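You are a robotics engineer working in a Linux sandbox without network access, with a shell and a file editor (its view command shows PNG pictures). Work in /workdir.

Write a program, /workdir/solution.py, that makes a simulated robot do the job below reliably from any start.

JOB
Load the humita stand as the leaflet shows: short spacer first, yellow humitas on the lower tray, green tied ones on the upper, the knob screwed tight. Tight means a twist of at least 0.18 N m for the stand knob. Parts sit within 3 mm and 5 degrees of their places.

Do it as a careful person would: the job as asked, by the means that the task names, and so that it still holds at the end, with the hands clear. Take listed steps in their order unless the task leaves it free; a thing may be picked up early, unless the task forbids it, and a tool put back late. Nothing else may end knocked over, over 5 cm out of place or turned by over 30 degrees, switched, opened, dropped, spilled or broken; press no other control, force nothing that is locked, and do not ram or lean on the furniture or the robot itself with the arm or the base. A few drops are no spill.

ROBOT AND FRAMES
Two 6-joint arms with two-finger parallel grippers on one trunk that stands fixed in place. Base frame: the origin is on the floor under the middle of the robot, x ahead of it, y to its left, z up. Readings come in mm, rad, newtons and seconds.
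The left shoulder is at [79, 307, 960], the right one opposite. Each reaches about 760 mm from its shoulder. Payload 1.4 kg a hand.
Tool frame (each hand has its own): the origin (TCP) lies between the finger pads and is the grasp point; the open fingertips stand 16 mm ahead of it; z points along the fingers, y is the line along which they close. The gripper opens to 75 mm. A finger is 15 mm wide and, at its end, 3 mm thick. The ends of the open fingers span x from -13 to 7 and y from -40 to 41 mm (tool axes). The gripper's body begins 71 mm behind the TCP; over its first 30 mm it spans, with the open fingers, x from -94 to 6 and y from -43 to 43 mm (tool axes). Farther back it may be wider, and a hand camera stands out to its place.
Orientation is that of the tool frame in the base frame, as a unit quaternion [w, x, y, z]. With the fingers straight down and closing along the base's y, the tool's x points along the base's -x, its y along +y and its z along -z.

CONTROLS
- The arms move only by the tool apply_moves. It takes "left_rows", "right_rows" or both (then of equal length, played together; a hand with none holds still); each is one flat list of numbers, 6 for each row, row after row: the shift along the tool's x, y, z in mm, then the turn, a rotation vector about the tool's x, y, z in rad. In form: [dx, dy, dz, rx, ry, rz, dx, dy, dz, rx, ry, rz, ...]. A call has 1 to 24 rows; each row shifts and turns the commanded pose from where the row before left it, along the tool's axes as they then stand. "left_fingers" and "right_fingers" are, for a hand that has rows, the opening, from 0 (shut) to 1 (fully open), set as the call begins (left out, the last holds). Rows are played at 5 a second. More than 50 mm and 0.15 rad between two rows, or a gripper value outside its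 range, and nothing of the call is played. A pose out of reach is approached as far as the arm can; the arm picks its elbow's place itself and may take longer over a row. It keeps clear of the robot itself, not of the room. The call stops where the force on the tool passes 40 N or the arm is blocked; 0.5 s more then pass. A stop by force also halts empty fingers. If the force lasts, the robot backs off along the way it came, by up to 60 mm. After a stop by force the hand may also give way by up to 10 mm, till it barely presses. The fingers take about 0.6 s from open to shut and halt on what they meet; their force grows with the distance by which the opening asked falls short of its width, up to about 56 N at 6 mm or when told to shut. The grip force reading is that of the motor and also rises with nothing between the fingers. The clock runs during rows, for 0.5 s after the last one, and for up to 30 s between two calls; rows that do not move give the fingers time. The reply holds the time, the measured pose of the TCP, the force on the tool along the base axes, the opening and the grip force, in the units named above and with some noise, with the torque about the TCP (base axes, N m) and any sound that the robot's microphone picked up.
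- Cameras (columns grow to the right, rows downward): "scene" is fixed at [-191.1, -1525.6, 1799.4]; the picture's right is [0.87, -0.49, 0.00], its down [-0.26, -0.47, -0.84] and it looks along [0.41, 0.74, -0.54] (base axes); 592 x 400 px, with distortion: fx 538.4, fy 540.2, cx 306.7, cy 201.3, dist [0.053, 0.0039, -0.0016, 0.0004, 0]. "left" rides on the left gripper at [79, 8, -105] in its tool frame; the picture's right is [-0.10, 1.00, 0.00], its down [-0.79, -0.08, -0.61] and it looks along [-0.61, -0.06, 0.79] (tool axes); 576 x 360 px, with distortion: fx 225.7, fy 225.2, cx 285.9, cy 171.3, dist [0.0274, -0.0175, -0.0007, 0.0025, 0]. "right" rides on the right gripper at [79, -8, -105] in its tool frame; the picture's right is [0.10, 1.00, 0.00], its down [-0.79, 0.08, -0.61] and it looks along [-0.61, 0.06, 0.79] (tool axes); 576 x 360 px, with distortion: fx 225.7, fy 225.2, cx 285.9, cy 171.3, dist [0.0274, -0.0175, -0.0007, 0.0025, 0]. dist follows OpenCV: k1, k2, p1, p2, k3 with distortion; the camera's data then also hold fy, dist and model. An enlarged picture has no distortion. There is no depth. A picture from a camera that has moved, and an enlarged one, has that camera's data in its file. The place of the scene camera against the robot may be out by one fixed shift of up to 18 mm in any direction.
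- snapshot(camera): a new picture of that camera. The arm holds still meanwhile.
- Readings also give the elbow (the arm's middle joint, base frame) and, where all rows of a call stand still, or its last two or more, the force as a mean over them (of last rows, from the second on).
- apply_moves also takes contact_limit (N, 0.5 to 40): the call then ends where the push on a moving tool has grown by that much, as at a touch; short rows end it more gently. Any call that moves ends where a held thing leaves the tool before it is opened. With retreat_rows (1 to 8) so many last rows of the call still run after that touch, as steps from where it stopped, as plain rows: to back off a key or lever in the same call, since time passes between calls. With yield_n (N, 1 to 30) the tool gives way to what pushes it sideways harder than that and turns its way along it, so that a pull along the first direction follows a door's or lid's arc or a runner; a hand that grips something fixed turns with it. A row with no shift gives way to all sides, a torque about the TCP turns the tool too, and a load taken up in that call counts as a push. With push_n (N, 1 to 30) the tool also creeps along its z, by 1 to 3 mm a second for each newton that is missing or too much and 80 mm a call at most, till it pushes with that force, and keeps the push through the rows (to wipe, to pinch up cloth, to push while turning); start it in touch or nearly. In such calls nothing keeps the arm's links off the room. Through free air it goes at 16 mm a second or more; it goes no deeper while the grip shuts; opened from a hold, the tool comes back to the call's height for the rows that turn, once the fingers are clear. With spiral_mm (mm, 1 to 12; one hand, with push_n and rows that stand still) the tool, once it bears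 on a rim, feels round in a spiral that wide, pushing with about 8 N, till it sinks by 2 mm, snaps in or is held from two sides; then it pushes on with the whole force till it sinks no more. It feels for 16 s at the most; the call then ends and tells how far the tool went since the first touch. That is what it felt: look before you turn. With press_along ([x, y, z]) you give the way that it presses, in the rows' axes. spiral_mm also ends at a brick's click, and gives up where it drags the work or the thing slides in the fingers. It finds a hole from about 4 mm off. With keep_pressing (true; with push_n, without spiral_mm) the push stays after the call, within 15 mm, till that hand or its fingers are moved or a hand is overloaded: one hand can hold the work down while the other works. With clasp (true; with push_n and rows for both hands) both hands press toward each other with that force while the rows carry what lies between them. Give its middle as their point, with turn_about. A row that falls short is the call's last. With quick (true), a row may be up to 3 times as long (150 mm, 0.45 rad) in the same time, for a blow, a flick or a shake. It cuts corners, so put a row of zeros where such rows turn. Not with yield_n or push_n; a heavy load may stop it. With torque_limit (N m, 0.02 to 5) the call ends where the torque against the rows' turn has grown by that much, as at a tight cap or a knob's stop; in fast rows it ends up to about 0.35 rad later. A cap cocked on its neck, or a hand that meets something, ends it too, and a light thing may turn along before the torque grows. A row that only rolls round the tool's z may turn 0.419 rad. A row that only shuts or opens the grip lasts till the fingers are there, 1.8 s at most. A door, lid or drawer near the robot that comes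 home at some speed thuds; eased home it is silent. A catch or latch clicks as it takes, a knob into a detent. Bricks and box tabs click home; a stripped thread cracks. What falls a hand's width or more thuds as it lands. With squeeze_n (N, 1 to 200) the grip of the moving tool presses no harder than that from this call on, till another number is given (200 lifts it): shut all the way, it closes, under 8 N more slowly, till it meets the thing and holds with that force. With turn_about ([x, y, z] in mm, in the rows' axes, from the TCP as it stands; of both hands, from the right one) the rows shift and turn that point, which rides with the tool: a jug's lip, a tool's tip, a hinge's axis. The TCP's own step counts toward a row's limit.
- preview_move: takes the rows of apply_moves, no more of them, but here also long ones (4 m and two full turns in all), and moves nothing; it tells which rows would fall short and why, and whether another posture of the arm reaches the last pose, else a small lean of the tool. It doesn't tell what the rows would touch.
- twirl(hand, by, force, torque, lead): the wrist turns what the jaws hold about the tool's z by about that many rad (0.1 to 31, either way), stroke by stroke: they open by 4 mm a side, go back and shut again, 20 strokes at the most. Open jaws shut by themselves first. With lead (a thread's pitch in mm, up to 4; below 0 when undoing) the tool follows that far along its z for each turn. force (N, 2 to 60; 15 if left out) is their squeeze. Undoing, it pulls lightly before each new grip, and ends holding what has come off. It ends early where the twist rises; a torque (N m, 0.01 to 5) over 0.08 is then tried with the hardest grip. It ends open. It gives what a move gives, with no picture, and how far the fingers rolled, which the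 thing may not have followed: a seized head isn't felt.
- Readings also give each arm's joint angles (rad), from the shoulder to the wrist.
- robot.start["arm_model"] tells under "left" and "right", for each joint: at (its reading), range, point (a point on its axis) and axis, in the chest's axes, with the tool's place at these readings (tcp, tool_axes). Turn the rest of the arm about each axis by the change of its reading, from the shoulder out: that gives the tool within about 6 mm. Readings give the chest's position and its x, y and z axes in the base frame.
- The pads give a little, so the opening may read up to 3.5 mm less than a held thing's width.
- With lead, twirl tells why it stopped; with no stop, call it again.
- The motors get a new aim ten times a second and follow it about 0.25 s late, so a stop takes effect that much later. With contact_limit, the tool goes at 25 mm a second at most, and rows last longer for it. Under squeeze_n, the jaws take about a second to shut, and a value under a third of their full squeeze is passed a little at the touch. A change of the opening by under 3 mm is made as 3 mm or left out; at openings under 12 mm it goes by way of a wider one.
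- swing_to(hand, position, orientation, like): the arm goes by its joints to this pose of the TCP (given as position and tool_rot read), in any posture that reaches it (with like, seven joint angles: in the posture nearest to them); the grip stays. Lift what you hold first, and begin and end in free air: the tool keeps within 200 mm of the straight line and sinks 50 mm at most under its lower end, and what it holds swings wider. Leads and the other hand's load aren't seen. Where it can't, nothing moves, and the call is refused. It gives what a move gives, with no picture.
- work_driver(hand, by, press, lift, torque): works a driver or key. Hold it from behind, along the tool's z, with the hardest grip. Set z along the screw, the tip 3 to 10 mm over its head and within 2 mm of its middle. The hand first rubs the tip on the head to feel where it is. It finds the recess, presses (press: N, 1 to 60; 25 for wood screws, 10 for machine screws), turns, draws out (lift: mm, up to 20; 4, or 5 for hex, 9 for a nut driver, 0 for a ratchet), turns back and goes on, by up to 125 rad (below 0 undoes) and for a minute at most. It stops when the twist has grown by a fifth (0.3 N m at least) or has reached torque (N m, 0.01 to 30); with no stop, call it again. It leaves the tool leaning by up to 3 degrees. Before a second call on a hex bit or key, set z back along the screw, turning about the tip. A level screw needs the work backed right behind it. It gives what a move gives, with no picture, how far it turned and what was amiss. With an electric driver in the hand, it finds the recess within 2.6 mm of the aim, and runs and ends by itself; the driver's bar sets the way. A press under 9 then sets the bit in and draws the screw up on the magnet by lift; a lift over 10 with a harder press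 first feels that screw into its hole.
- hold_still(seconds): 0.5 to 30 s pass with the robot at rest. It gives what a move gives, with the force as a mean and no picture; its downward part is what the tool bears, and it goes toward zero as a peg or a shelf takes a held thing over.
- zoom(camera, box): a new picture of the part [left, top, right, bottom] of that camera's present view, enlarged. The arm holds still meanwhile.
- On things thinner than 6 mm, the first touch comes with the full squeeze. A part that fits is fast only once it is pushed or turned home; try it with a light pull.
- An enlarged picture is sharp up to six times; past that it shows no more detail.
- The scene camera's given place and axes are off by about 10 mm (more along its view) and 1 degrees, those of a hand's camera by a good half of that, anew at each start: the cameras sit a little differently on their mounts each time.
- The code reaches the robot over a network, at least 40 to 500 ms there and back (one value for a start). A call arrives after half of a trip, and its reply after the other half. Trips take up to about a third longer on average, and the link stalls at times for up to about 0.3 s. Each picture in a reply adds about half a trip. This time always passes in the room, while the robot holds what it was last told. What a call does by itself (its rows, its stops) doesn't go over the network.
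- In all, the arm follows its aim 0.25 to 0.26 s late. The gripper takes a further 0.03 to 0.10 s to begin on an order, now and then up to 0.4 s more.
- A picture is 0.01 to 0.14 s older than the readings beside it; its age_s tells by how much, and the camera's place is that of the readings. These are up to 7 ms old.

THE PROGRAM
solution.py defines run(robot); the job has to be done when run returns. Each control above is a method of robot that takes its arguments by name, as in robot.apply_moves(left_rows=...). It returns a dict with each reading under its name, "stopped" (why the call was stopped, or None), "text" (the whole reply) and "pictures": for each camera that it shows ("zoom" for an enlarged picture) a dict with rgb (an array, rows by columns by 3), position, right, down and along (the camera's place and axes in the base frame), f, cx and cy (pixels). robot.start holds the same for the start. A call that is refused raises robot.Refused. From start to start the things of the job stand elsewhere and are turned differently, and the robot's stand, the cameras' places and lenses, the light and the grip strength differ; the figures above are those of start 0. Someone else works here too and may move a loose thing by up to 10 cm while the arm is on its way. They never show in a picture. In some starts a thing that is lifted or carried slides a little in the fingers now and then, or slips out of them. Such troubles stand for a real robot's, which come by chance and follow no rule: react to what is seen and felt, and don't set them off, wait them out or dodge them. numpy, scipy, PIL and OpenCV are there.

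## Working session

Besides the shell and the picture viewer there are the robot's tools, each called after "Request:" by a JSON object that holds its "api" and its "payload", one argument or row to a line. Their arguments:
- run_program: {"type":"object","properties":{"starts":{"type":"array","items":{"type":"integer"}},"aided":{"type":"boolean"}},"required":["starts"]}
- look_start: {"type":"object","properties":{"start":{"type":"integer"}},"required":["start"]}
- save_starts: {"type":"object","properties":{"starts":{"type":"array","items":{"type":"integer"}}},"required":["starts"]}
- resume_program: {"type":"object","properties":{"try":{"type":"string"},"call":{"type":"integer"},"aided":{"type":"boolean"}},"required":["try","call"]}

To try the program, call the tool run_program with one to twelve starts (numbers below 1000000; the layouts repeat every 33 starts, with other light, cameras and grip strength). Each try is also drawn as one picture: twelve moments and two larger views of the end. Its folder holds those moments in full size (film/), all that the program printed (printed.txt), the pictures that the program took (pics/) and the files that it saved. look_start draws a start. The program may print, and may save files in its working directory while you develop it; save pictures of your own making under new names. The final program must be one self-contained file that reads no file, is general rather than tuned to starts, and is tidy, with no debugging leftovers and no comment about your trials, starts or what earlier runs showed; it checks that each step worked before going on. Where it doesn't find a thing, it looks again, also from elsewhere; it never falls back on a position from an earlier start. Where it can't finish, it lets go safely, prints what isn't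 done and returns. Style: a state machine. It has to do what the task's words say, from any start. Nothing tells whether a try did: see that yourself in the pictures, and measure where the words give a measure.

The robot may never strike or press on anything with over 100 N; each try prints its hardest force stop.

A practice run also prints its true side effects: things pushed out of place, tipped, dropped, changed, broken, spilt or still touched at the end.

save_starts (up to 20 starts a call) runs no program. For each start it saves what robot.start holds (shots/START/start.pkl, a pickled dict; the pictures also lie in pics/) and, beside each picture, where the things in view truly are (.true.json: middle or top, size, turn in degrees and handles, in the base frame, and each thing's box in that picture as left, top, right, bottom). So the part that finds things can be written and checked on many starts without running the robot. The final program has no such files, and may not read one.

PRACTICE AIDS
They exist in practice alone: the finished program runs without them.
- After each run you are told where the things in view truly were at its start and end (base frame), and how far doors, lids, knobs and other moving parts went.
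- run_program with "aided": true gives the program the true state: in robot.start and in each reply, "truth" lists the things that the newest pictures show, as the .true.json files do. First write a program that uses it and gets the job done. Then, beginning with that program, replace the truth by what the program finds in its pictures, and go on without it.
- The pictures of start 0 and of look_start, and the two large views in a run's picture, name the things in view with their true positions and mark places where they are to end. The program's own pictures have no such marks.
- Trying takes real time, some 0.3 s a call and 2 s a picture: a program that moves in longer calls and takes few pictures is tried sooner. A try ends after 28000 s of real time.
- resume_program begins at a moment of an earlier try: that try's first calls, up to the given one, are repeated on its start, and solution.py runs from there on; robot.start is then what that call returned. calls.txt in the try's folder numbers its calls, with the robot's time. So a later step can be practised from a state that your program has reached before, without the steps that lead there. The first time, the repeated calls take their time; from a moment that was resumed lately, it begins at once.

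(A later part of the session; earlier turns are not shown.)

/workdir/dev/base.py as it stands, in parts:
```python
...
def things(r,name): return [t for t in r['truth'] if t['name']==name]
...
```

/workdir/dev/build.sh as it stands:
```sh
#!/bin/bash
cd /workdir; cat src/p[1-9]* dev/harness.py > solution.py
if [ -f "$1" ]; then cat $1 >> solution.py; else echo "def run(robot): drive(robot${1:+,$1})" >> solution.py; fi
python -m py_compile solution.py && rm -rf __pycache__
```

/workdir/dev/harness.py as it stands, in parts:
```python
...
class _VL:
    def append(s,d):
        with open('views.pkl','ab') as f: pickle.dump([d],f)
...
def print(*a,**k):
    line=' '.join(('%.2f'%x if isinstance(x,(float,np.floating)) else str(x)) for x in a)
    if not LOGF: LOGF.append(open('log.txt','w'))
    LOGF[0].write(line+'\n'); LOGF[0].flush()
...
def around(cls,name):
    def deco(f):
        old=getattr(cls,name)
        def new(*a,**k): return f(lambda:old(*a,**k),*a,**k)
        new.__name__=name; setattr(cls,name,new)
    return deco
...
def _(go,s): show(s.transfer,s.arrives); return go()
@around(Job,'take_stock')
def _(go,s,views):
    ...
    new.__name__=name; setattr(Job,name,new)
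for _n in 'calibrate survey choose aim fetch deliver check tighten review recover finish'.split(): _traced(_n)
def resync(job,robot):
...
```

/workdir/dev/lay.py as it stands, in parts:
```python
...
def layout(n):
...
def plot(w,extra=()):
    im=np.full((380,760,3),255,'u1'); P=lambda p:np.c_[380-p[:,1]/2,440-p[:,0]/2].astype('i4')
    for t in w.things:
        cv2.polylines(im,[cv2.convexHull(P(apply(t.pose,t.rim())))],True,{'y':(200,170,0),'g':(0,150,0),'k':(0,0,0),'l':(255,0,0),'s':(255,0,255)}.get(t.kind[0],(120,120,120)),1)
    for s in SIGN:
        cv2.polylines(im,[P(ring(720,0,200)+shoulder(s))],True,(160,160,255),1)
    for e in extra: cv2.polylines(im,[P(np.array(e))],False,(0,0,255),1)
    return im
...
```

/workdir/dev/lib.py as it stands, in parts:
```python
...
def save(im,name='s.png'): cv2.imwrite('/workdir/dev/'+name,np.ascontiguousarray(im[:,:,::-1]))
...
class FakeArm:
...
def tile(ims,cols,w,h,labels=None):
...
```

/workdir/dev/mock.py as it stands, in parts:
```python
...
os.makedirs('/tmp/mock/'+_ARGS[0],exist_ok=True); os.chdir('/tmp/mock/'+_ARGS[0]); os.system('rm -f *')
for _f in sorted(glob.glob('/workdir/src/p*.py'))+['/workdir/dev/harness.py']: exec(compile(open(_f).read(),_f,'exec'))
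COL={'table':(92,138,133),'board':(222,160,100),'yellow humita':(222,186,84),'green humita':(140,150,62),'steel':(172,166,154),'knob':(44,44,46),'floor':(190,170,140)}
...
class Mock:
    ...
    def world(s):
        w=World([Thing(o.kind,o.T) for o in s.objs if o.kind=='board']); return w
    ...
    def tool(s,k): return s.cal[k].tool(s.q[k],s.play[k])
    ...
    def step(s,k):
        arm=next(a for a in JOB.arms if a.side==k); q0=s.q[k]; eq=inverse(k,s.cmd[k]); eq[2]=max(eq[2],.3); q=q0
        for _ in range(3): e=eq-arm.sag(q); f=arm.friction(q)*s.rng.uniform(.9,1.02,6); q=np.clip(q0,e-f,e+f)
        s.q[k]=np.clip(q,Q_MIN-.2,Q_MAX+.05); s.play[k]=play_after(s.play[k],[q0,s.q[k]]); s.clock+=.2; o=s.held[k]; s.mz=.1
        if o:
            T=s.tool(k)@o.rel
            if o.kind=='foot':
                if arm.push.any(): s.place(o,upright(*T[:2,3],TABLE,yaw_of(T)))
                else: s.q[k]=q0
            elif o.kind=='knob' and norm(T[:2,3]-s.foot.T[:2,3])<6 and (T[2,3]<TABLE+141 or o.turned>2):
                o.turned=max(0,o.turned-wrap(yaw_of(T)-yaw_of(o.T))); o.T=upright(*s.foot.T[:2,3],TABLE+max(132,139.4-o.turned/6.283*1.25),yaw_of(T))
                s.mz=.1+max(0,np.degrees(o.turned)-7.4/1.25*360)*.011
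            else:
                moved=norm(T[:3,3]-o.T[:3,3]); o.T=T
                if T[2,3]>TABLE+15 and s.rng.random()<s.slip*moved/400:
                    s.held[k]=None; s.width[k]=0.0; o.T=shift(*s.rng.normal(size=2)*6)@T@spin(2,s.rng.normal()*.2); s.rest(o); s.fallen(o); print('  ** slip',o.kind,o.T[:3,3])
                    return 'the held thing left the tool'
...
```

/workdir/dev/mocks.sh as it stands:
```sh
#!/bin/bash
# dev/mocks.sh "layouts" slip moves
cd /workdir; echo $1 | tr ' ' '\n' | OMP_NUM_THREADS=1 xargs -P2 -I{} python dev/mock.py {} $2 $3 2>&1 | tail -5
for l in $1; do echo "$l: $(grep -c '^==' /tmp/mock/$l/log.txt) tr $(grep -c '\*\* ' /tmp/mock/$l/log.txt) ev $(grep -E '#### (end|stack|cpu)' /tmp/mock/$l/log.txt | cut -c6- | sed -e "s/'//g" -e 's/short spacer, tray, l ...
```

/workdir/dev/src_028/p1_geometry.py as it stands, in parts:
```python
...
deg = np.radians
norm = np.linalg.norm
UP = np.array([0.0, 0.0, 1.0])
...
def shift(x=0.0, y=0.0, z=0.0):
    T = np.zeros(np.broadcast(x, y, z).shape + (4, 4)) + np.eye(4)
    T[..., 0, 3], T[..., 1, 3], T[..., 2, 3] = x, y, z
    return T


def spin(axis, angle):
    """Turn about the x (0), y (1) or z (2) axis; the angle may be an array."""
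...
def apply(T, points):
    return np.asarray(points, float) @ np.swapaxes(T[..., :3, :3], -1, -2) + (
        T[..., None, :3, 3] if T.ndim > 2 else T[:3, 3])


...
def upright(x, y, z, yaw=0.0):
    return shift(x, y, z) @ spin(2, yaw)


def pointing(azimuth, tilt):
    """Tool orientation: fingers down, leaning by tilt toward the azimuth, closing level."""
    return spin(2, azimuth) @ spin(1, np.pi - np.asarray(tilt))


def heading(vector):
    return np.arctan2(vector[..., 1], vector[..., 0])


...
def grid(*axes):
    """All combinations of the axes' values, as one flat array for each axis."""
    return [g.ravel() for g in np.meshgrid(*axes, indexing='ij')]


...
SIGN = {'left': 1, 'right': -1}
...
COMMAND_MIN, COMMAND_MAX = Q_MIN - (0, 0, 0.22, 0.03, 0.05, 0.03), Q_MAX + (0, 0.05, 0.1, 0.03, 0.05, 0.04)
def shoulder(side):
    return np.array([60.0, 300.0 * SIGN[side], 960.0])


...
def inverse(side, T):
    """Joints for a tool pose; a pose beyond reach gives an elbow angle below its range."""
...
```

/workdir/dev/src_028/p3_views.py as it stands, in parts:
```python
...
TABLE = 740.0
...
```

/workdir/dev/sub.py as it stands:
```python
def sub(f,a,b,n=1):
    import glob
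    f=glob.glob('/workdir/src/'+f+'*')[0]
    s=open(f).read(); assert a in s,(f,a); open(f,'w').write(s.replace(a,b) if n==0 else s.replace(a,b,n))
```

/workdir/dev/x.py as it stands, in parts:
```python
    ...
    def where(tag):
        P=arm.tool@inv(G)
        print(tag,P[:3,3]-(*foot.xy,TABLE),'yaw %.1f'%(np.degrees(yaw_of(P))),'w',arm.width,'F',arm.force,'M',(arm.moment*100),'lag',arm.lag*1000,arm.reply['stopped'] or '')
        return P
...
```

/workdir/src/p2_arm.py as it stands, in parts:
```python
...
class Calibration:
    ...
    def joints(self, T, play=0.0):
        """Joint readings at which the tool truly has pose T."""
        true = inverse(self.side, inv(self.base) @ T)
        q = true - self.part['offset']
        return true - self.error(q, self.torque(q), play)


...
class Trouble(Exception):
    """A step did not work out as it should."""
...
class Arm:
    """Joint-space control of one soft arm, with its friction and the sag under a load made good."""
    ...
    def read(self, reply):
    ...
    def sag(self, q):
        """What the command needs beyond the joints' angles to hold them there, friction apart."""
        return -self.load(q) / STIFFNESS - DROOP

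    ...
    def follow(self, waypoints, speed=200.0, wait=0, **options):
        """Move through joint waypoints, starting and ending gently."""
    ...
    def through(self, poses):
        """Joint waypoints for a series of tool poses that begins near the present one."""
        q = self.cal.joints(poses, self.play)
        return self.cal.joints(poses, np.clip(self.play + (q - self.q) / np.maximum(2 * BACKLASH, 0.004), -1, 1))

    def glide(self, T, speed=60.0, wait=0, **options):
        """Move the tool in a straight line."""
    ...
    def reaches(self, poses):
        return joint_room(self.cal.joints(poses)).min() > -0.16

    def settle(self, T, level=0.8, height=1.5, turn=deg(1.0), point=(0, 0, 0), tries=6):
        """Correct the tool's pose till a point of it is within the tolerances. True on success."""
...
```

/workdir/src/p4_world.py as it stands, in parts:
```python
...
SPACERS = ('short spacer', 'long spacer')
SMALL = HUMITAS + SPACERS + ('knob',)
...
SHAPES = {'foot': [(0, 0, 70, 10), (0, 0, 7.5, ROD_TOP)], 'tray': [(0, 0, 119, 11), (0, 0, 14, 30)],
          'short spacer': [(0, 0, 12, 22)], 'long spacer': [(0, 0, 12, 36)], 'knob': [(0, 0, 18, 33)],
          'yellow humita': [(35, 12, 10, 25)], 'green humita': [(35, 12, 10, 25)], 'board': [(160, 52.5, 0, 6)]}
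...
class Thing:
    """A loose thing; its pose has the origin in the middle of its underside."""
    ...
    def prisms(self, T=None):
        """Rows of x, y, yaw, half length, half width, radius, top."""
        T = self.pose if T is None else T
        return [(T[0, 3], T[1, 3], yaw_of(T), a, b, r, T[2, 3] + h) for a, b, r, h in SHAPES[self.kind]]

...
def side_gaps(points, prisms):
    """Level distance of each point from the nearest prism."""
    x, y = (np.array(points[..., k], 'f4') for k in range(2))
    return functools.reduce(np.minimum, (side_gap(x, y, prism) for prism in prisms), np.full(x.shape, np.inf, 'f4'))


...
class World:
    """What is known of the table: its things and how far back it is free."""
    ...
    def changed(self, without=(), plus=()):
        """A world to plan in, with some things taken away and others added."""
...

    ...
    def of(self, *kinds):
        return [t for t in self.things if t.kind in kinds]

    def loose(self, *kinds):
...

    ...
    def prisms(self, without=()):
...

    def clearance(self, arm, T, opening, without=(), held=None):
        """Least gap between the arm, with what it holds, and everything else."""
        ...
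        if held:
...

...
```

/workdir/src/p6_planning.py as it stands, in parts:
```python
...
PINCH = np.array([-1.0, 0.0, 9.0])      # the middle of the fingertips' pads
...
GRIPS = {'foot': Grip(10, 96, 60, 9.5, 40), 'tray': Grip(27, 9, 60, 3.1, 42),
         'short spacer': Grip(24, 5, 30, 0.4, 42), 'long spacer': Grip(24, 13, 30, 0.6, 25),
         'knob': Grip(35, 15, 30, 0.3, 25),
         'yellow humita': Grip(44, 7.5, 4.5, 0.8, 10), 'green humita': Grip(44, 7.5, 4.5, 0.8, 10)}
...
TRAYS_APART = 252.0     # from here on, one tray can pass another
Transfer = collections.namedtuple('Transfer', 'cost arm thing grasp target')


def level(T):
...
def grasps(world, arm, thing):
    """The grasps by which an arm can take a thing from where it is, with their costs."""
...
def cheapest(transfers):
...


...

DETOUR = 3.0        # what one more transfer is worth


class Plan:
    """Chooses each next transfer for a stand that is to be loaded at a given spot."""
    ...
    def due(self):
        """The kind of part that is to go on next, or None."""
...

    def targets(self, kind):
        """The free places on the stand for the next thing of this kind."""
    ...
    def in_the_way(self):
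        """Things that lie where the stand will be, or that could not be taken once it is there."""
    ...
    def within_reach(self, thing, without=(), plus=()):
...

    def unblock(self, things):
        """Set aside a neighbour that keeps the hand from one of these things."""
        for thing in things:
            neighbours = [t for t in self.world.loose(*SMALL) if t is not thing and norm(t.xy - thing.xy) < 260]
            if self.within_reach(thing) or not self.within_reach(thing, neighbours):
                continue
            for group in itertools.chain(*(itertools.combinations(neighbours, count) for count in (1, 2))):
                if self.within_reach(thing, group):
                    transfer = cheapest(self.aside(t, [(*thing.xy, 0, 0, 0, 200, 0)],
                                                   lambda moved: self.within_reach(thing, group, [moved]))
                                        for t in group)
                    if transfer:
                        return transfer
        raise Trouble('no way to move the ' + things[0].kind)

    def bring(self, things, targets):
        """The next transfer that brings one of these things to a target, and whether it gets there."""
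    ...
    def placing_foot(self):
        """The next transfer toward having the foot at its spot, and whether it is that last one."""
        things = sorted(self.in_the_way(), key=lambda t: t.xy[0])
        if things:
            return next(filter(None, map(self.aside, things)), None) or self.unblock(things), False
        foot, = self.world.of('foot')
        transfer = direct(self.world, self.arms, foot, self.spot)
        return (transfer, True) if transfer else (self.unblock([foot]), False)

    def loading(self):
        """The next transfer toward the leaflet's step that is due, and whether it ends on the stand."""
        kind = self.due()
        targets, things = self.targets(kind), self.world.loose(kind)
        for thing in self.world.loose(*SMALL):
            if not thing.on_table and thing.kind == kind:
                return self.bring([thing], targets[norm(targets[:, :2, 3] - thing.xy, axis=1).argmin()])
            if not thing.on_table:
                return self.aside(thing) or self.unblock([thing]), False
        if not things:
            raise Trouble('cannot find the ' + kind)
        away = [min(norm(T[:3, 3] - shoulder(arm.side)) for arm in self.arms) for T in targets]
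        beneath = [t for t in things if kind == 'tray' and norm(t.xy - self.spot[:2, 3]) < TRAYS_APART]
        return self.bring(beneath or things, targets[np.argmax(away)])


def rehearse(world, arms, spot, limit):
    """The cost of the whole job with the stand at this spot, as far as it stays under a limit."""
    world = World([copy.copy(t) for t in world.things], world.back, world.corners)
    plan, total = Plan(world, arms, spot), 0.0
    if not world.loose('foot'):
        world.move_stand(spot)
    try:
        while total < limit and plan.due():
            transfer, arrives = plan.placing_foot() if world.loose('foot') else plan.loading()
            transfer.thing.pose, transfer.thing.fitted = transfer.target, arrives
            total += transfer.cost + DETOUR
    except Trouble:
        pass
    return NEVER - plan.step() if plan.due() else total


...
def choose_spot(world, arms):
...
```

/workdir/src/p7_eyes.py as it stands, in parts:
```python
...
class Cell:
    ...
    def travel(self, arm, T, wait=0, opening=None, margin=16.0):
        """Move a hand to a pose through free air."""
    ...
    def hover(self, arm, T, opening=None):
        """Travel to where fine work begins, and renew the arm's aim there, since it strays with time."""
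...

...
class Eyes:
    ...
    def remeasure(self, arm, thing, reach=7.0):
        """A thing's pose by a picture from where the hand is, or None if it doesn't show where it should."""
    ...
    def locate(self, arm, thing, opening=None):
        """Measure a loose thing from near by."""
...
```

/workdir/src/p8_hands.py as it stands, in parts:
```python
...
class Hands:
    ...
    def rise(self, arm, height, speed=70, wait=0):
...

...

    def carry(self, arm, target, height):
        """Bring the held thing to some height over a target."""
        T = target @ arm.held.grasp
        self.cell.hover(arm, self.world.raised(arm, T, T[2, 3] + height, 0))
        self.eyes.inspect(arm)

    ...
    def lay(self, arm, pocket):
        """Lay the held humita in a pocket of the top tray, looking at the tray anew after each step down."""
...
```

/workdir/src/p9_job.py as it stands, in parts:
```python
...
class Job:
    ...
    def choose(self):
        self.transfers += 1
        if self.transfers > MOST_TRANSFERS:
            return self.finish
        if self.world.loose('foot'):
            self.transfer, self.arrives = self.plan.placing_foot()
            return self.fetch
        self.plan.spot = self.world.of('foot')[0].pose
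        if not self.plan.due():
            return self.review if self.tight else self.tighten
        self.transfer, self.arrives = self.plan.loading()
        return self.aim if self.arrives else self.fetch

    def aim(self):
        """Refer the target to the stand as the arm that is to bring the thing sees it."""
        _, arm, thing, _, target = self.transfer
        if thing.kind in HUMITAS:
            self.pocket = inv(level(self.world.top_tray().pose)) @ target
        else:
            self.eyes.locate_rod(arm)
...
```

View /workdir/dev/s.png

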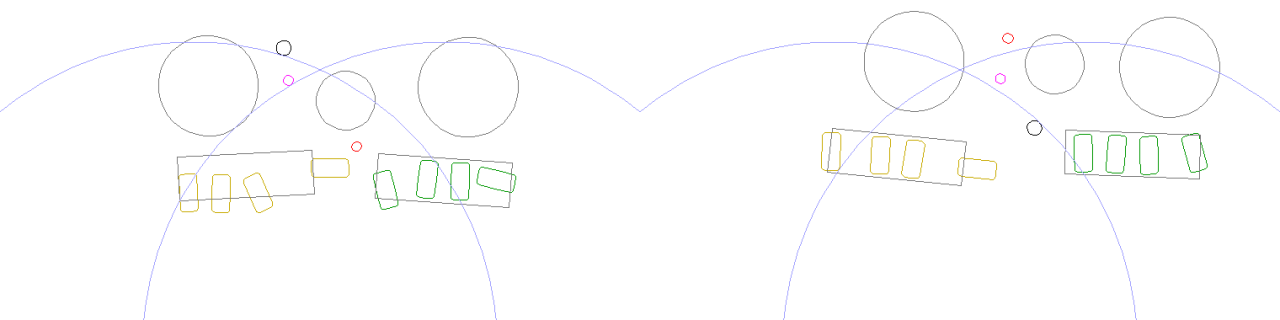

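```bash
cd /workdir; cat > /tmp/e5.py <<'EOF'
exec(open('/workdir/dev/sub.py').read())
sub('p6','''Transfer = collections.namedtuple('Transfer', 'cost arm thing grasp target')
''','''Transfer = collections.namedtuple('Transfer', 'cost arm thing grasp target')
Sweep = collections.namedtuple('Sweep', 'cost arm thing sense target path')
''')
sub('p6','''DETOUR = 3.0        # what one more transfer is worth
''','''def sweep(world, arm, thing, sense):
    """How the shut fingers, lying on their side, can push a far round thing sideways and ever more inward, or None."""
    origin, xy, radius = shoulder(arm.side)[:2], thing.xy, SHAPES[thing.kind][0][2]
    hand = shift(y=-sense * (radius + 7), z=17) @ pointing(0, deg(69)) @ spin(2, sense * np.pi / 2) @ shift(z=-16)
    solid = [t.prisms()[0] for t in world.things if t is not thing]
    path, turn = [], deg(5)
    while norm(xy - origin) > 650 and len(path) < 40:
        turns = turn + deg(np.arange(6, -0.1, -1))
        frames = upright(*xy, TABLE, heading(xy - origin) + sense * turns)
        poses = frames @ shift(x=min(4 + 0.7 * len(path), 14)) @ hand
        q = arm.cal.joints(poses)
        k = np.argmax(np.r_[(q[:-1, 2] > 0.44) & (np.abs(q[:-1, 5]) < 1.9), True])
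        steps = [poses[k]] if path else [shift(*-16 * sense * frames[k, :3, 1]) @ poses[k], poses[k]]
        if (norm(arm.cal.tool(np.maximum(q[k], COMMAND_MIN)) - poses[k]) > 6 or side_gaps(xy, solid) < radius + 14
                or world.clearance(arm, np.array(steps), 0, [thing]).min() < 6):
            break
        path, turn, xy = path + steps, turns[k], xy + 6 * sense * frames[k, :2, 1]
    left = norm(xy - origin)
    if left > norm(thing.xy - origin) - 15:
        return None
    return Sweep(DETOUR + (left - 650) / 10, arm, thing, sense, upright(*xy, TABLE), np.array(path))


DETOUR = 3.0        # what one more transfer is worth
''')
sub('p6','''    def unblock(self, things):
        """Set aside a neighbour that keeps the hand from one of these things."""
        for thing in things:
''','''    def draw_in(self, things):
        """A sweep for a spacer or the knob among these things that is too far away to be taken, or None."""
        far = [t for t in things if t.kind in SPACERS + ('knob',) and not self.within_reach(t, self.world.things)]
        return cheapest(sweep(self.world, *option) for option in itertools.product(self.arms, far, (1, -1)))

    def unblock(self, things):
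        """Draw one of these things nearer, or set aside a neighbour that keeps the hand from it."""
        drawing = self.draw_in(things)
        if drawing:
            return drawing
        for thing in things:
''')
sub('p6','''        things = sorted(self.in_the_way(), key=lambda t: t.xy[0])
''','''        drawing, things = self.draw_in(self.world.loose(*SMALL)), sorted(self.in_the_way(), key=lambda t: t.xy[0])
        if drawing:
            return drawing, False
''')
sub('p8','''    def carry(self, arm, target, height):''','''    def draw_in(self, arm, thing, sense):
        """Sweep a far thing nearer."""
        self.eyes.locate(arm, thing)
        for height in (45, 0):
            stroke = sweep(self.world, arm, thing, sense)
            if not stroke:
                raise Trouble('no room to draw the %s nearer' % thing.kind)
            if height:
                self.cell.hover(arm, shift(z=height) @ stroke.path[0], 0)
                seen = self.eyes.remeasure(arm, thing)
                thing.pose = thing.pose if seen is None else seen
        arm.follow(arm.through(shift(z=[25, 10, 0]) @ stroke.path[0]), 40, wait=1)
        arm.settle(stroke.path[0], level=4, height=2, turn=deg(2), point=PINCH, tries=3)
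        why = arm.follow(arm.through(stroke.path), 35, wait=1)
        thing.pose = stroke.target
        self.cell.travel(arm, shift(*-12 * arm.tool[:3, 0] + 50 * UP) @ arm.tool) if why else None
        arm.glide(arm.tool @ shift(x=-10), 30)
        self.rise(arm, 50)

    def carry(self, arm, target, height):''')
sub('p8','''        why = arm.follow(arm.through(stroke.path), 35, wait=1)
        thing.pose = stroke.target
        self.cell.travel(arm, shift(*-12 * arm.tool[:3, 0] + 50 * UP) @ arm.tool) if why else None
        arm.glide(arm.tool @ shift(x=-10), 30)
        self.rise(arm, 50)
''','''        arm.follow(arm.through(stroke.path), 35, wait=1)
        thing.pose = stroke.target
        arm.follow(arm.through(shift(z=[0, 15, 50]) @ arm.tool @ shift(x=-10, z=-4)), 50)
''')
sub('p9','''        if self.world.loose('foot'):
            self.transfer, self.arrives = self.plan.placing_foot()
            return self.fetch
        self.plan.spot = self.world.of('foot')[0].pose
        if not self.plan.due():
            return self.review if self.tight else self.tighten
        self.transfer, self.arrives = self.plan.loading()
        return self.aim if self.arrives else self.fetch
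''','''        if self.world.loose('foot'):
            self.transfer, self.arrives = self.plan.placing_foot()
        elif self.plan.due():
            self.plan.spot = self.world.of('foot')[0].pose
            self.transfer, self.arrives = self.plan.loading()
        else:
            return self.review if self.tight else self.tighten
        if isinstance(self.transfer, Sweep):
            return self.draw_in
        return self.aim if self.arrives and self.transfer.thing.kind != 'foot' else self.fetch

    def draw_in(self):
        self.hands.draw_in(*self.transfer[1:4])
        return self.survey
''')
h=open('/workdir/dev/harness.py').read()
h=h.replace("'calibrate survey choose","'calibrate survey draw_in choose").replace("@around(Job,'take_stock')","""@around(Job,'draw_in')
def _(go,s):
    t=s.transfer; print('== sweep',t.thing.kind,t.arm.side,t.sense,t.thing.xy,'to',t.target[:2,3],len(t.path)); return go()
@around(Job,'take_stock')""")
open('/workdir/dev/harness.py','w').write(h)
m=open('/workdir/dev/mock.py').read()
m=m.replace("""o=s.held[k]; s.mz=.1
""","""o=s.held[k]; s.mz=.1
        if not o and s.width[k]<3:
            T=s.tool(k); E=apply(T,np.c_[np.full(80,7.),np.zeros(80),np.linspace(16,-62,80)])
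            for p in s.objs:
                if p.kind in SPACERS+('knob',) and p.on is None and (E[:,2]<p.T[2,3]+33).any():
                    d=p.T[:2,3]-E[E[:,2]<p.T[2,3]+33,:2]; d=d[norm(d,axis=1).argmin()]; R=SHAPES[p.kind][0][2]
                    if norm(d)<R: p.T=shift(*d*(R/norm(d)-1))@p.T
""").replace("if arm.push.any(): s.place","if arm.push.any(): s.place")
m=m.replace("for _ in range(3): e=eq-arm.sag(q)","""if s.held[k] and s.held[k].kind=='knob' and s.held[k].turned>0 and not arm.push.any() and getattr(s,'pushed',0): s.pushed-=1; s.clock+=.2; return
        if arm.push.any(): s.pushed=3
        for _ in range(3): e=eq-arm.sag(q)""")
open('/workdir/dev/mock.py','w').write(m)
EOF
python /tmp/e5.py; dev/build.sh; cat > /tmp/t.py <<'EOF'
__name__='x'; exec(open('/workdir/dev/lay.py').read())
arms=[FakeArm(s,None) for s in ('right','left')]
for a in arms: a.held=None; a.weight=0
ims=[]
for n in (4,13):
    w=layout(n); t0=time.time(); spot=choose_spot(w,arms); print(n,spot[:2,3],rehearse(w,arms,spot,130),time.time()-t0)
    w2=World([copy.copy(t) for t in w.things],w.back,w.corners); plan=Plan(w2,arms,spot); ex=[]
    try:
        while plan.due():
            tr,arr=plan.placing_foot() if w2.loose('foot') else plan.loading()
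            if isinstance(tr,Sweep):
                print('  sweep',tr.thing.kind,tr.arm.side,tr.sense,tr.thing.xy,tr.target[:2,3],len(tr.path),plan.due()); q=tr.arm.cal.joints(tr.path); print(q[[0,1,3,6,-1]]); ims.append(plot(w2,[apply(T,[(7,0,16),(7,0,-62),(90,0,-121),(-94,0,-70),(-13,0,16)]) for T in tr.path[[0,len(q)//2,-1]]]))
            tr.thing.pose,tr.thing.fitted=tr.target,arr
    except Trouble as e: print(e)
if ims: save(tile(ims,2,640,320))
EOF
python /tmp/t.py
```

```text
4 [546. -64.] 994.0 30.108587980270386
no way to move the knob
13 [ 498. -136.] 997.0 31.179455757141113
no way to move the long spacer
```

```bash
cd /workdir; cat > /tmp/t2.py <<'EOF'
__name__='x'; exec(open('/workdir/dev/lay.py').read())
for side,xy in (('left',(766,86)),('right',(789,-114))):
  arm=FakeArm(side,None); arm.held=None; xy=np.array(xy,float); origin=shoulder(side)[:2]
  for sense in (1,-1):
    hand = shift(y=-sense * (12 + 7), z=17) @ pointing(0, deg(69)) @ spin(2, sense * np.pi / 2) @ shift(z=-16)
    T=upright(*xy,TABLE,heading(xy-origin)+sense*deg(np.array([5,11])))@shift(x=4)@hand
    q=arm.cal.joints(T); print(side,sense,q, World(back=850).clearance(arm,T,0),[norm(arm.cal.tool(np.maximum(a,COMMAND_MIN))-b) for a,b in zip(q,T)])
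EOF
python /tmp/t2.py
```

```text
left 1 [[-0.43  1.6   0.64 -0.29 -0.21  1.49]
 [-0.45  2.28 -0.77  0.45 -0.33  1.44]] [-4.85  7.68] [np.float64(1.3406515715461705e-13), np.float64(486.4204801528317)]
left -1 [[-0.16  1.6   0.64 -0.29  0.21 -1.49]
 [-0.14  2.28 -0.77  0.45  0.33 -1.44]] [-4.85  7.68] [np.float64(1.421221195418296e-14), np.float64(486.4204801528317)]
right 1 [[ 0.12  2.29 -0.79  0.45 -0.2   1.49]
 [ 0.1   2.32 -0.88  0.51 -0.32  1.44]] [7.68 7.68] [np.float64(509.5876932586611), np.float64(537.5428947797303)]
right -1 [[ 0.38  2.29 -0.79  0.45  0.2  -1.49]
 [ 0.4   2.32 -0.88  0.51  0.32 -1.44]] [7.68 7.68] [np.float64(509.5876932586606), np.float64(537.5428947797304)]
```

```bash
cd /workdir; cat > /tmp/t2.py <<'EOF'
__name__='x'; exec(open('/workdir/dev/lay.py').read())
arm=FakeArm('right',None); arm.held=None; W=World(back=900)
for name,width,h in (('knob',36,25),('long',24,24),('long',24,29),('short',24,13)):
  print(name,h)
  tilt,roll,yaw=grid(deg(np.arange(44,80,1.)),deg(np.arange(0,91,5.)),deg(np.arange(-24,7,3.)))
  incl=np.degrees(np.arcsin(np.sin(tilt)*np.sin(roll)))
  R=pointing(yaw,tilt)@spin(2,roll)@shift(5,0,-14)
  lo=np.full(len(tilt),600.); hi=lo+200
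  for _ in range(9):
    r=(lo+hi)/2; q=inverse('right',shift(60+r,-300,TABLE+h)@R); ok=q[:,2]>0.42; lo=np.where(ok,r,lo); hi=np.where(ok,hi,r)
  T=shift(60+lo,-300,TABLE+h)@R
  for lim in (1,10,20,25,30,35,40,50):
    op=int(width/np.cos(deg(lim))+10); m=np.nonzero(incl<=lim)[0]; m=m[W.clearance(arm,T[m],op)>2.5]
    if len(m): k=m[lo[m].argmax()]; print('  incl %.0f r %.0f tilt %.0f roll %.0f yaw %.0f'%(incl[k],lo[k],*np.degrees([tilt[k],roll[k],yaw[k]])),end=';')
  print()
EOF
python /tmp/t2.py
```

```text
knob 25
  incl 0 r 723 tilt 56 roll 0 yaw 0;  incl 8 r 723 tilt 56 roll 10 yaw -3;  incl 16 r 724 tilt 56 roll 20 yaw -6;  incl 25 r 729 tilt 57 roll 30 yaw -9;  incl 25 r 732 tilt 58 roll 30 yaw -9;  incl 25 r 732 tilt 58 roll 30 yaw -9;  incl 21 r 728 tilt 57 roll 25 yaw -9;  incl 16 r 724 tilt 56 roll 20 yaw -6;
long 24
  incl 0 r 720 tilt 55 roll 0 yaw 0;  incl 8 r 720 tilt 55 roll 10 yaw -6;  incl 16 r 724 tilt 56 roll 20 yaw -6;  incl 25 r 729 tilt 57 roll 30 yaw -9;  incl 29 r 736 tilt 59 roll 35 yaw -9;  incl 34 r 739 tilt 60 roll 40 yaw -9;  incl 29 r 736 tilt 59 roll 35 yaw -9;  incl 25 r 732 tilt 58 roll 30 yaw -9;
long 29
  incl 0 r 726 tilt 57 roll 0 yaw 0;  incl 8 r 726 tilt 57 roll 10 yaw -3;  incl 17 r 730 tilt 58 roll 20 yaw -6;  incl 21 r 734 tilt 59 roll 25 yaw -9;  incl 30 r 739 tilt 60 roll 35 yaw -9;  incl 35 r 745 tilt 62 roll 40 yaw -9;  incl 39 r 750 tilt 64 roll 45 yaw -9;  incl 44 r 755 tilt 66 roll 50 yaw -12;
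short 13
  incl 0 r 704 tilt 50 roll 0 yaw 0;  incl 0 r 704 tilt 50 roll 0 yaw 0;  incl 0 r 704 tilt 50 roll 0 yaw 0;  incl 0 r 704 tilt 50 roll 0 yaw 0;  incl 0 r 704 tilt 50 roll 0 yaw 0;  incl 0 r 704 tilt 50 roll 0 yaw 0;  incl 0 r 704 tilt 50 roll 0 yaw 0;  incl 0 r 704 tilt 50 roll 0 yaw 0;
```

```bash
cd /workdir; cat > /tmp/e6.py <<'EOF'
a=open('/workdir/src/p6_planning.py').read()
i,j=a.index('def sweep('),a.index('DETOUR = 3.0')
a=a[:i]+'''def remoteness(xy):
    return min(norm(xy - shoulder(side)[:2]) for side in SIGN)


def sweep(world, arm, thing, sense):
    """How the shut fingers, lying on their side, can push a far round thing sideways and ever more inward, or None."""
    xy, radius = thing.xy, SHAPES[thing.kind][0][2]
    hand = shift(y=-sense * (radius + 7), z=17) @ pointing(0, deg(69)) @ spin(2, sense * np.pi / 2) @ shift(z=-16)
    solid = [t.prisms()[0] for t in world.things if t is not thing]
    path, turn = [], 0.0
    while remoteness(xy) > 675 and len(path) < 40:
        turns = np.clip(turn + deg(np.arange(5, -3, -1)), 0, deg(35))
        frames = upright(*xy, TABLE, heading(xy - shoulder(arm.side)[:2]) + sense * turns)
        poses = frames @ shift(x=min(5 + 0.5 * len(path), 12)) @ hand
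        k = np.argmax(arm.cal.joints(poses)[:, 2] > 0.44)
        steps = [poses[k]] if path else [shift(*-16 * sense * frames[k, :3, 1]) @ poses[k], poses[k]]
        if (not arm.reaches(poses[k]) or side_gaps(xy, solid) < radius + 14
                or world.clearance(arm, np.array(steps), 0, [thing]).min() < 6):
            break
        path, turn, xy = path + steps, turns[k], xy + 6 * sense * frames[k, :2, 1]
    if remoteness(xy) > remoteness(thing.xy) - 12:
        return None
    return Sweep(DETOUR + (remoteness(xy) - 670) / 5, arm, thing, sense, upright(*xy, TABLE), np.array(path))


'''+a[j:]
open('/workdir/src/p6_planning.py','w').write(a)
EOF
python /tmp/e6.py; sed -i 's/for a in arms: a.held=None; a.weight=0/for a in arms: a.held=None; a.weight=0\nFakeArm.reaches=Arm.reaches/' /tmp/t.py; sed -i 's/(4,13)/(4,)/' /tmp/t.py; python /tmp/t.py
```

```text
4 [546. -64.] 994.0 26.78572392463684
no way to move the knob
```

```bash
cd /workdir; cat > /tmp/t2.py <<'EOF'
__name__='x'; exec(open('/workdir/dev/lay.py').read())
FakeArm.reaches=Arm.reaches
arm=FakeArm('left',None); arm.held=None; w=layout(4); k,=w.of('knob'); ims=[]
for W in (World([k],w.back,w.corners),w):
  for sense in (1,-1):
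    s=sweep(W,arm,k,sense); print(sense,s and (s.target[:2,3],len(s.path),remoteness(s.target[:2,3]),np.degrees(arm.cal.joints(s.path)[::4,4]),arm.cal.joints(s.path)[::4,2]))
    if s: ims.append(plot(w,[apply(T,[(7,0,16),(7,0,-62),(90,0,-121),(-94,0,-70),(-13,0,16)]) for T in s.path[[0,-1]]]))
print([len(grasps(w.changed(w.things),arm,k)[1])])
if ims: save(tile(ims,2,640,320))
EOF
python /tmp/t2.py
```

```text
1 None
-1 None
1 None
-1 None
[0]
```

```bash
cd /workdir; sed -i 's/z=17) @ pointing(0, deg(69))/z=17) @ pointing(0, deg(65))/' src/p6*; python /tmp/t2.py; python /tmp/t.py
```

```text
1 (array([764.21, 317.2 ]), 40, np.float64(704.4169911450065), array([-13.18, -11.8 , -11.78, -11.77, -12.88, -14.01, -16.23, -17.37, -19.59, -22.86]), array([0.33, 0.49, 0.49, 0.49, 0.46, 0.48, 0.45, 0.51, 0.51, 0.47]))
-1 (array([687.31, -54.86]), 28, np.float64(673.5104982633183), array([13.18, 11.8 , 11.78, 11.77, 12.88, 14.01, 16.23]), array([0.33, 0.49, 0.49, 0.49, 0.46, 0.48, 0.45]))
1 None
-1 None
[0]
4 [546. -64.] 994.0 26.596473693847656
no way to move the knob
```

```bash
cd /workdir; cat > /tmp/e7.py <<'EOF'
exec(open('/workdir/dev/sub.py').read())
sub('p6','''    def draw_in(self, things):
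        """A sweep for a spacer or the knob among these things that is too far away to be taken, or None."""
        far = [t for t in things if t.kind in SPACERS + ('knob',) and not self.within_reach(t, self.world.things)]
        return cheapest(sweep(self.world, *option) for option in itertools.product(self.arms, far, (1, -1)))

    def unblock(self, things):
        """Draw one of these things nearer, or set aside a neighbour that keeps the hand from it."""
        drawing = self.draw_in(things)
        if drawing:
            return drawing
        for thing in things:
''','''    def drawing_in(self):
        """A sweep for a spacer or the knob that is too far away to be taken, if there is room for one."""
        far = [t for t in self.world.loose(*SPACERS, 'knob')
               if remoteness(t.xy) > 680 and not self.within_reach(t, self.world.things)]
        return cheapest(sweep(self.world, *option) for option in itertools.product(self.arms, far, (1, -1)))

    def unblock(self, things):
        """Set aside a neighbour that keeps the hand from one of these things."""
        for thing in things:
''')
sub('p6','''        drawing, things = self.draw_in(self.world.loose(*SMALL)), sorted(self.in_the_way(), key=lambda t: t.xy[0])
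        if drawing:
            return drawing, False
''','''        things = sorted(self.in_the_way(), key=lambda t: t.xy[0])
''')
sub('p6','''        return self.bring(beneath or things, targets[np.argmax(away)])
''','''        return self.bring(beneath or things, targets[np.argmax(away)])

    def next(self):
        """What is to be done next, and whether a part gets to its place by that."""
        drawing = self.drawing_in()
        if drawing:
            return drawing, False
        return self.placing_foot() if self.world.loose('foot') else self.loading()
''')
sub('p6','''plan.placing_foot() if world.loose('foot') else plan.loading()
            transfer.thing''','''plan.next()
            transfer.thing''')
sub('p6',"min(5 + 0.5 * len(path), 12)","min(5 + 0.3 * len(path), 11)")
sub('p9','''        if self.world.loose('foot'):
            self.transfer, self.arrives = self.plan.placing_foot()
        elif self.plan.due():
            self.plan.spot = self.world.of('foot')[0].pose
            self.transfer, self.arrives = self.plan.loading()
        else:
            return self.review if self.tight else self.tighten
''','''        if not self.plan.due():
            return self.review if self.tight else self.tighten
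        if not self.world.loose('foot'):
            self.plan.spot = self.world.of('foot')[0].pose
        self.transfer, self.arrives = self.plan.next()
''')
EOF
python /tmp/e7.py; sed -i "s/plan.placing_foot() if w2.loose('foot') else plan.loading()/plan.next()/" /tmp/t.py; python /tmp/t.py
```

```text
4 [546. -64.] 994.0 28.00454092025757
no way to move the knob
```

```bash
cd /workdir; cat > /tmp/t2.py <<'EOF'
__name__='x'; exec(open('/workdir/dev/lay.py').read())
FakeArm.reaches=Arm.reaches
arm=FakeArm('left',None); arm.held=None; w=layout(4); k,=w.of('knob'); ims=[]
print([(t.kind[:5],t.xy.tolist()) for t in w.of('tray','foot',*SPACERS)])
s=sweep(World([k],w.back,w.corners),arm,k,-1)
for t in w.things:
    c=World([t],w.back).clearance(arm,s.path,0)
    if c.min()<7.5: print(t.kind,t.xy,c.round())
print(World([Thing('foot',upright(546,-64,TABLE))],w.back).clearance(arm,s.path,0).round())
save(plot(w,[apply(T,[(7,0,16),(7,0,-62),(90,0,-121),(-94,0,-70),(-13,0,16)]) for T in s.path[[0,-1]]]))
EOF
python /tmp/t2.py
```

```text
[('foot', [641.0, -61.0]), ('short', [689.0, 75.0]), ('tray', [676.0, 265.0]), ('long ', [532.0, -87.0]), ('tray', [673.0, -352.0])]
foot [641. -61.] [8. 8. 8. 8. 8. 8. 8. 8. 8. 8. 9. 9. 9. 9. 9. 9. 9. 9. 9. 9. 9. 9. 9. 9. 9. 8. 6. 4.]
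short spacer [689.  75.] [ 8.  8.  8.  8.  8.  8.  8.  8.  8.  5.  4.  4.  1. -1. -3. -3. -3. -2. -4. -6. -6. -6. -5. -7. -7. -7. -7. -7.]
tray [676. 265.] [-3. -3. -3. -3. -3. -3. -3. -3. -3. -3. -2. -2. -2. -2. -2. -1.  0.  2.  4.  5.  8.  9.  9.  9.  9.  9.  9.  9.]
knob [766.  86.] [  8.   0.  -6. -12. -15. -12. -16. -12. -15. -12. -11.  -6.  -4.  -0.   4.   6.   9.   9.   9.   9.   9.   9.   9.   9.   9.   9.   9.   9.]
[8. 8. 8. 8. 8. 8. 8. 8. 8. 8. 9. 9. 9. 9. 9. 9. 9. 9. 9. 9. 9. 9. 9. 9. 9. 9. 9. 9.]
```

View /workdir/dev/s.png

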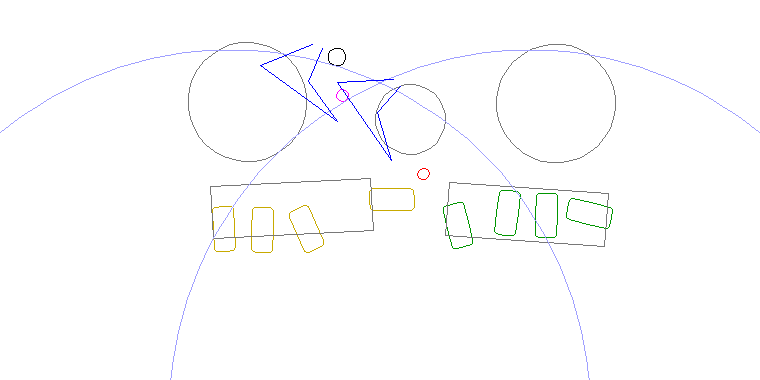

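```bash
cd /workdir; cat > /tmp/e7.py <<'EOF'
exec(open('/workdir/dev/sub.py').read())
sub('p6',"'cost arm thing sense target path'","'cost arm thing sense tilt target path'")
sub('p6',"def sweep(world, arm, thing, sense):","def sweep(world, arm, thing, sense, tilt):")
sub('p6','''    hand = shift(y=-sense * (radius + 7), z=17) @ pointing(0, deg(65)) @ spin(2, sense * np.pi / 2) @ shift(z=-16)
''','''    hand = (shift(y=-sense * (radius + 7), z=GRIPS[thing.kind].corner + 7) @ pointing(0, tilt)
            @ spin(2, sense * np.pi / 2) @ shift(z=-16))
''')
sub('p6',"arm, thing, sense, upright(*xy, TABLE), np.array(path))","arm, thing, sense, tilt, upright(*xy, TABLE), np.array(path))")
sub('p6','''    def drawing_in(self):
        """A sweep for a spacer or the knob that is too far away to be taken, if there is room for one."""
        far = [t for t in self.world.loose(*SPACERS, 'knob')
               if remoteness(t.xy) > 680 and not self.within_reach(t, self.world.things)]
        return cheapest(sweep(self.world, *option) for option in itertools.product(self.arms, far, (1, -1)))
''','''    def too_far(self):
        """The spacers and the knob, as far as no hand gets to them."""
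        return [t for t in self.world.loose(*SPACERS, 'knob')
                if remoteness(t.xy) > 680 and not self.within_reach(t, self.world.things)]
''')
sub('p6','''        drawing = self.drawing_in()
''','''        drawing = cheapest(sweep(self.world, *option) for option in
                           itertools.product(self.arms, self.too_far(), (1, -1), deg([60, 63, 66])))
''')
sub('p6','''        beneath = [t for t in things if kind == 'tray' and norm(t.xy - self.spot[:2, 3]) < TRAYS_APART]
        return self.bring(beneath or things, targets[np.argmax(away)])
''','''        if kind == 'tray':
            beneath = [t for t in things if norm(t.xy - self.spot[:2, 3]) < TRAYS_APART]
            barring = [min(things, key=lambda t: norm(t.xy - far.xy)) for far in self.too_far()]
            things = beneath or barring or things
        return self.bring(things, targets[np.argmax(away)])
''')
sub('p8',"def draw_in(self, arm, thing, sense):","def draw_in(self, arm, thing, sense, tilt):")
sub('p8',"sweep(self.world, arm, thing, sense)","sweep(self.world, arm, thing, sense, tilt)")
sub('p9',"self.transfer[1:4]","self.transfer[1:5]")
EOF
python /tmp/e7.py; python /tmp/t.py
```

```text
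4 [546. -64.] 87.70423250269556 24.23217749595642
  sweep knob left -1 [766.  86.] [725.86 -14.21] 19 short spacer
[[-0.14  1.66  0.33  0.11  0.16 -1.48]
 [-0.17  1.6   0.47  0.04  0.14 -1.49]
 [-0.18  1.6   0.45  0.05  0.14 -1.49]
 [-0.21  1.58  0.49  0.02  0.12 -1.5 ]
 [-0.32  1.61  0.44  0.05  0.1  -1.51]]
  sweep knob right 1 [725.86 -14.21] [688.68  32.65] 11 short spacer
[[ 0.23  1.52  0.73 -0.24 -0.24  1.46]
 [ 0.26  1.49  0.79 -0.28 -0.21  1.48]
 [ 0.25  1.64  0.47 -0.09 -0.37  1.4 ]
 [ 0.27  1.62  0.5  -0.1  -0.39  1.39]
 [ 0.29  1.62  0.5  -0.09 -0.42  1.37]]
```

```bash
cd /workdir; cat > dev/forced.py <<'EOF'
@around(Job,'check_humita')
def _(go,s,arm,h):
    go(); n=sum(t.fitted for t in s.world.of(h.kind))
    if h.fitted and h.layings==1 and n==(4 if h.kind[0]=='y' else 2): h.fitted=False; print('  FORCED')
EOF
cp dev/forced.py dev/mock_extra.py; dev/mocks.sh "4 9" 0.1 0.02; rm dev/mock_extra.py; grep -A3 "== sweep" /tmp/mock/4/log.txt | cut -c1-150;  grep things /tmp/mock/4/log.txt | grep -o "kn[^ ]*" | paste -sd' '
```

```text
4: 15 tr 0 ev end call 527 t=871 real 396 done False troubles 15 stack [] [] knob [-2131] cpu 395 rss 287
 1 Not done: short spacer, tray, yellow humita, long spacer, tray, green ; 15 no free way for the left arm
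9: 20 tr 1 ev end call 691 t=1267 real 99 done True troubles 1 stack [ALL] [y36 0.5, y36 0.8, y36 0.5, y36 0.6, g102 0.8, g102 0.4, g102 0.2, g102 0.1] knob [23] cpu 98 rss 284
 1 the green humita is not in the hand
== sweep knob left -1 [765.6  87.3] to [718.9  -9.9] 19
  meas 104 [-0.6  0.3 -0. ] [-0.  0. -0.] 1.00
Trouble: no free way for the left arm
#### call 104 t=180 real 43 cpu 42 recover
--
== sweep knob left -1 [765.4  87.4] to [718.3  -9.6] 19
  meas 134 [-0.4  0.2 -0. ] [-0.  0. -0.] 1.00
Trouble: no free way for the left arm
#### call 134 t=229 real 69 cpu 68 recover
--
== sweep knob left -1 [765.6  87.3] to [718.8  -9.9] 19
  meas 164 [-0.6  0.3 -0. ] [-0.  0. -0.] 1.00
Trouble: no free way for the left arm
#### call 164 t=277 real 94 cpu 92 recover
--
== sweep knob left -1 [765.5  87.4] to [718.7  -9.8] 19
  meas 194 [-0.5  0.2 -0. ] [-0.  0. -0.] 1.00
Trouble: no free way for the left arm
#### call 194 t=326 real 118 cpu 116 recover
--
== sweep knob left -1 [765.6  87.3] to [718.7  -9.9] 19
  meas 224 [-0.5  0.3 -0. ] [-0.  0. -0.] 1.00
Trouble: no free way for the left arm
#### call 224 t=375 real 143 cpu 141 recover
--
== sweep knob left -1 [765.6  87.4] to [718.7  -9.8] 19
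  meas 254 [-0.5  0.2 -0. ] [-0.  0. -0.] 1.00
Trouble: no free way for the left arm
#### call 254 t=424 real 167 cpu 166 recover
--
== sweep knob left -1 [765.6  87.4] to [718.8  -9.8] 19
  meas 284 [-0.6  0.2 -0. ] [-0.  0. -0.] 1.00
Trouble: no free way for the left arm
#### call 284 t=473 real 193 cpu 191 recover
--
== sweep knob left -1 [765.4  87.3] to [718.3  -9.6] 19
  meas 314 [-0.3  0.2 -0. ] [-0.  0. -0.] 1.00
Trouble: no free way for the left arm
#### call 314 t=521 real 217 cpu 216 recover
--
== sweep knob left -1 [765.5  87.3] to [718.7  -9.8] 19
  meas 344 [-0.5  0.2 -0. ] [-0.  0. -0.] 1.00
Trouble: no free way for the left arm
#### call 344 t=570 real 242 cpu 241 recover
--
== sweep knob left -1 [765.6  87.3] to [718.9  -9.8] 19
  meas 374 [-0.6  0.2 -0. ] [-0.  0. -0.] 1.00
Trouble: no free way for the left arm
#### call 374 t=619 real 267 cpu 266 recover
--
== sweep knob left -1 [765.5  87.3] to [718.5  -9.8] 19
  meas 404 [-0.4  0.3 -0. ] [-0.  0. -0.] 1.00
Trouble: no free way for the left arm
#### call 404 t=668 real 293 cpu 292 recover
--
== sweep knob left -1 [765.5  87.3] to [718.7  -9.9] 19
  meas 434 [-0.5  0.3 -0. ] [-0.  0. -0.] 1.00
Trouble: no free way for the left arm
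#### call 434 t=717 real 319 cpu 318 recover
--
== sweep knob left -1 [765.5  87.3] to [718.6  -9.8] 19
  meas 464 [-0.5  0.3 -0. ] [-0.  0. -0.] 1.00
Trouble: no free way for the left arm
#### call 464 t=765 real 344 cpu 344 recover
--
== sweep knob left -1 [765.5  87.4] to [718.6  -9.7] 19
  meas 494 [-0.4  0.2 -0. ] [-0.  0. -0.] 1.00
Trouble: no free way for the left arm
#### call 494 t=814 real 371 cpu 370 recover
--
== sweep knob left -1 [765.4  87.4] to [718.3  -9.6] 19
  meas 524 [-0.5  0.2 -0.1] [-0.  0. -0.] 1.00
Trouble: no free way for the left arm
#### call 524 t=863 real 396 cpu 395 finish
kn(766,87) kn(765,87) kn(766,87) kn(766,87) kn(766,87) kn(766,87) kn(766,87) kn(765,87) kn(766,87) kn(766,87) kn(765,87) kn(766,87) kn(766,87) kn(766,87) kn(765,87)
```

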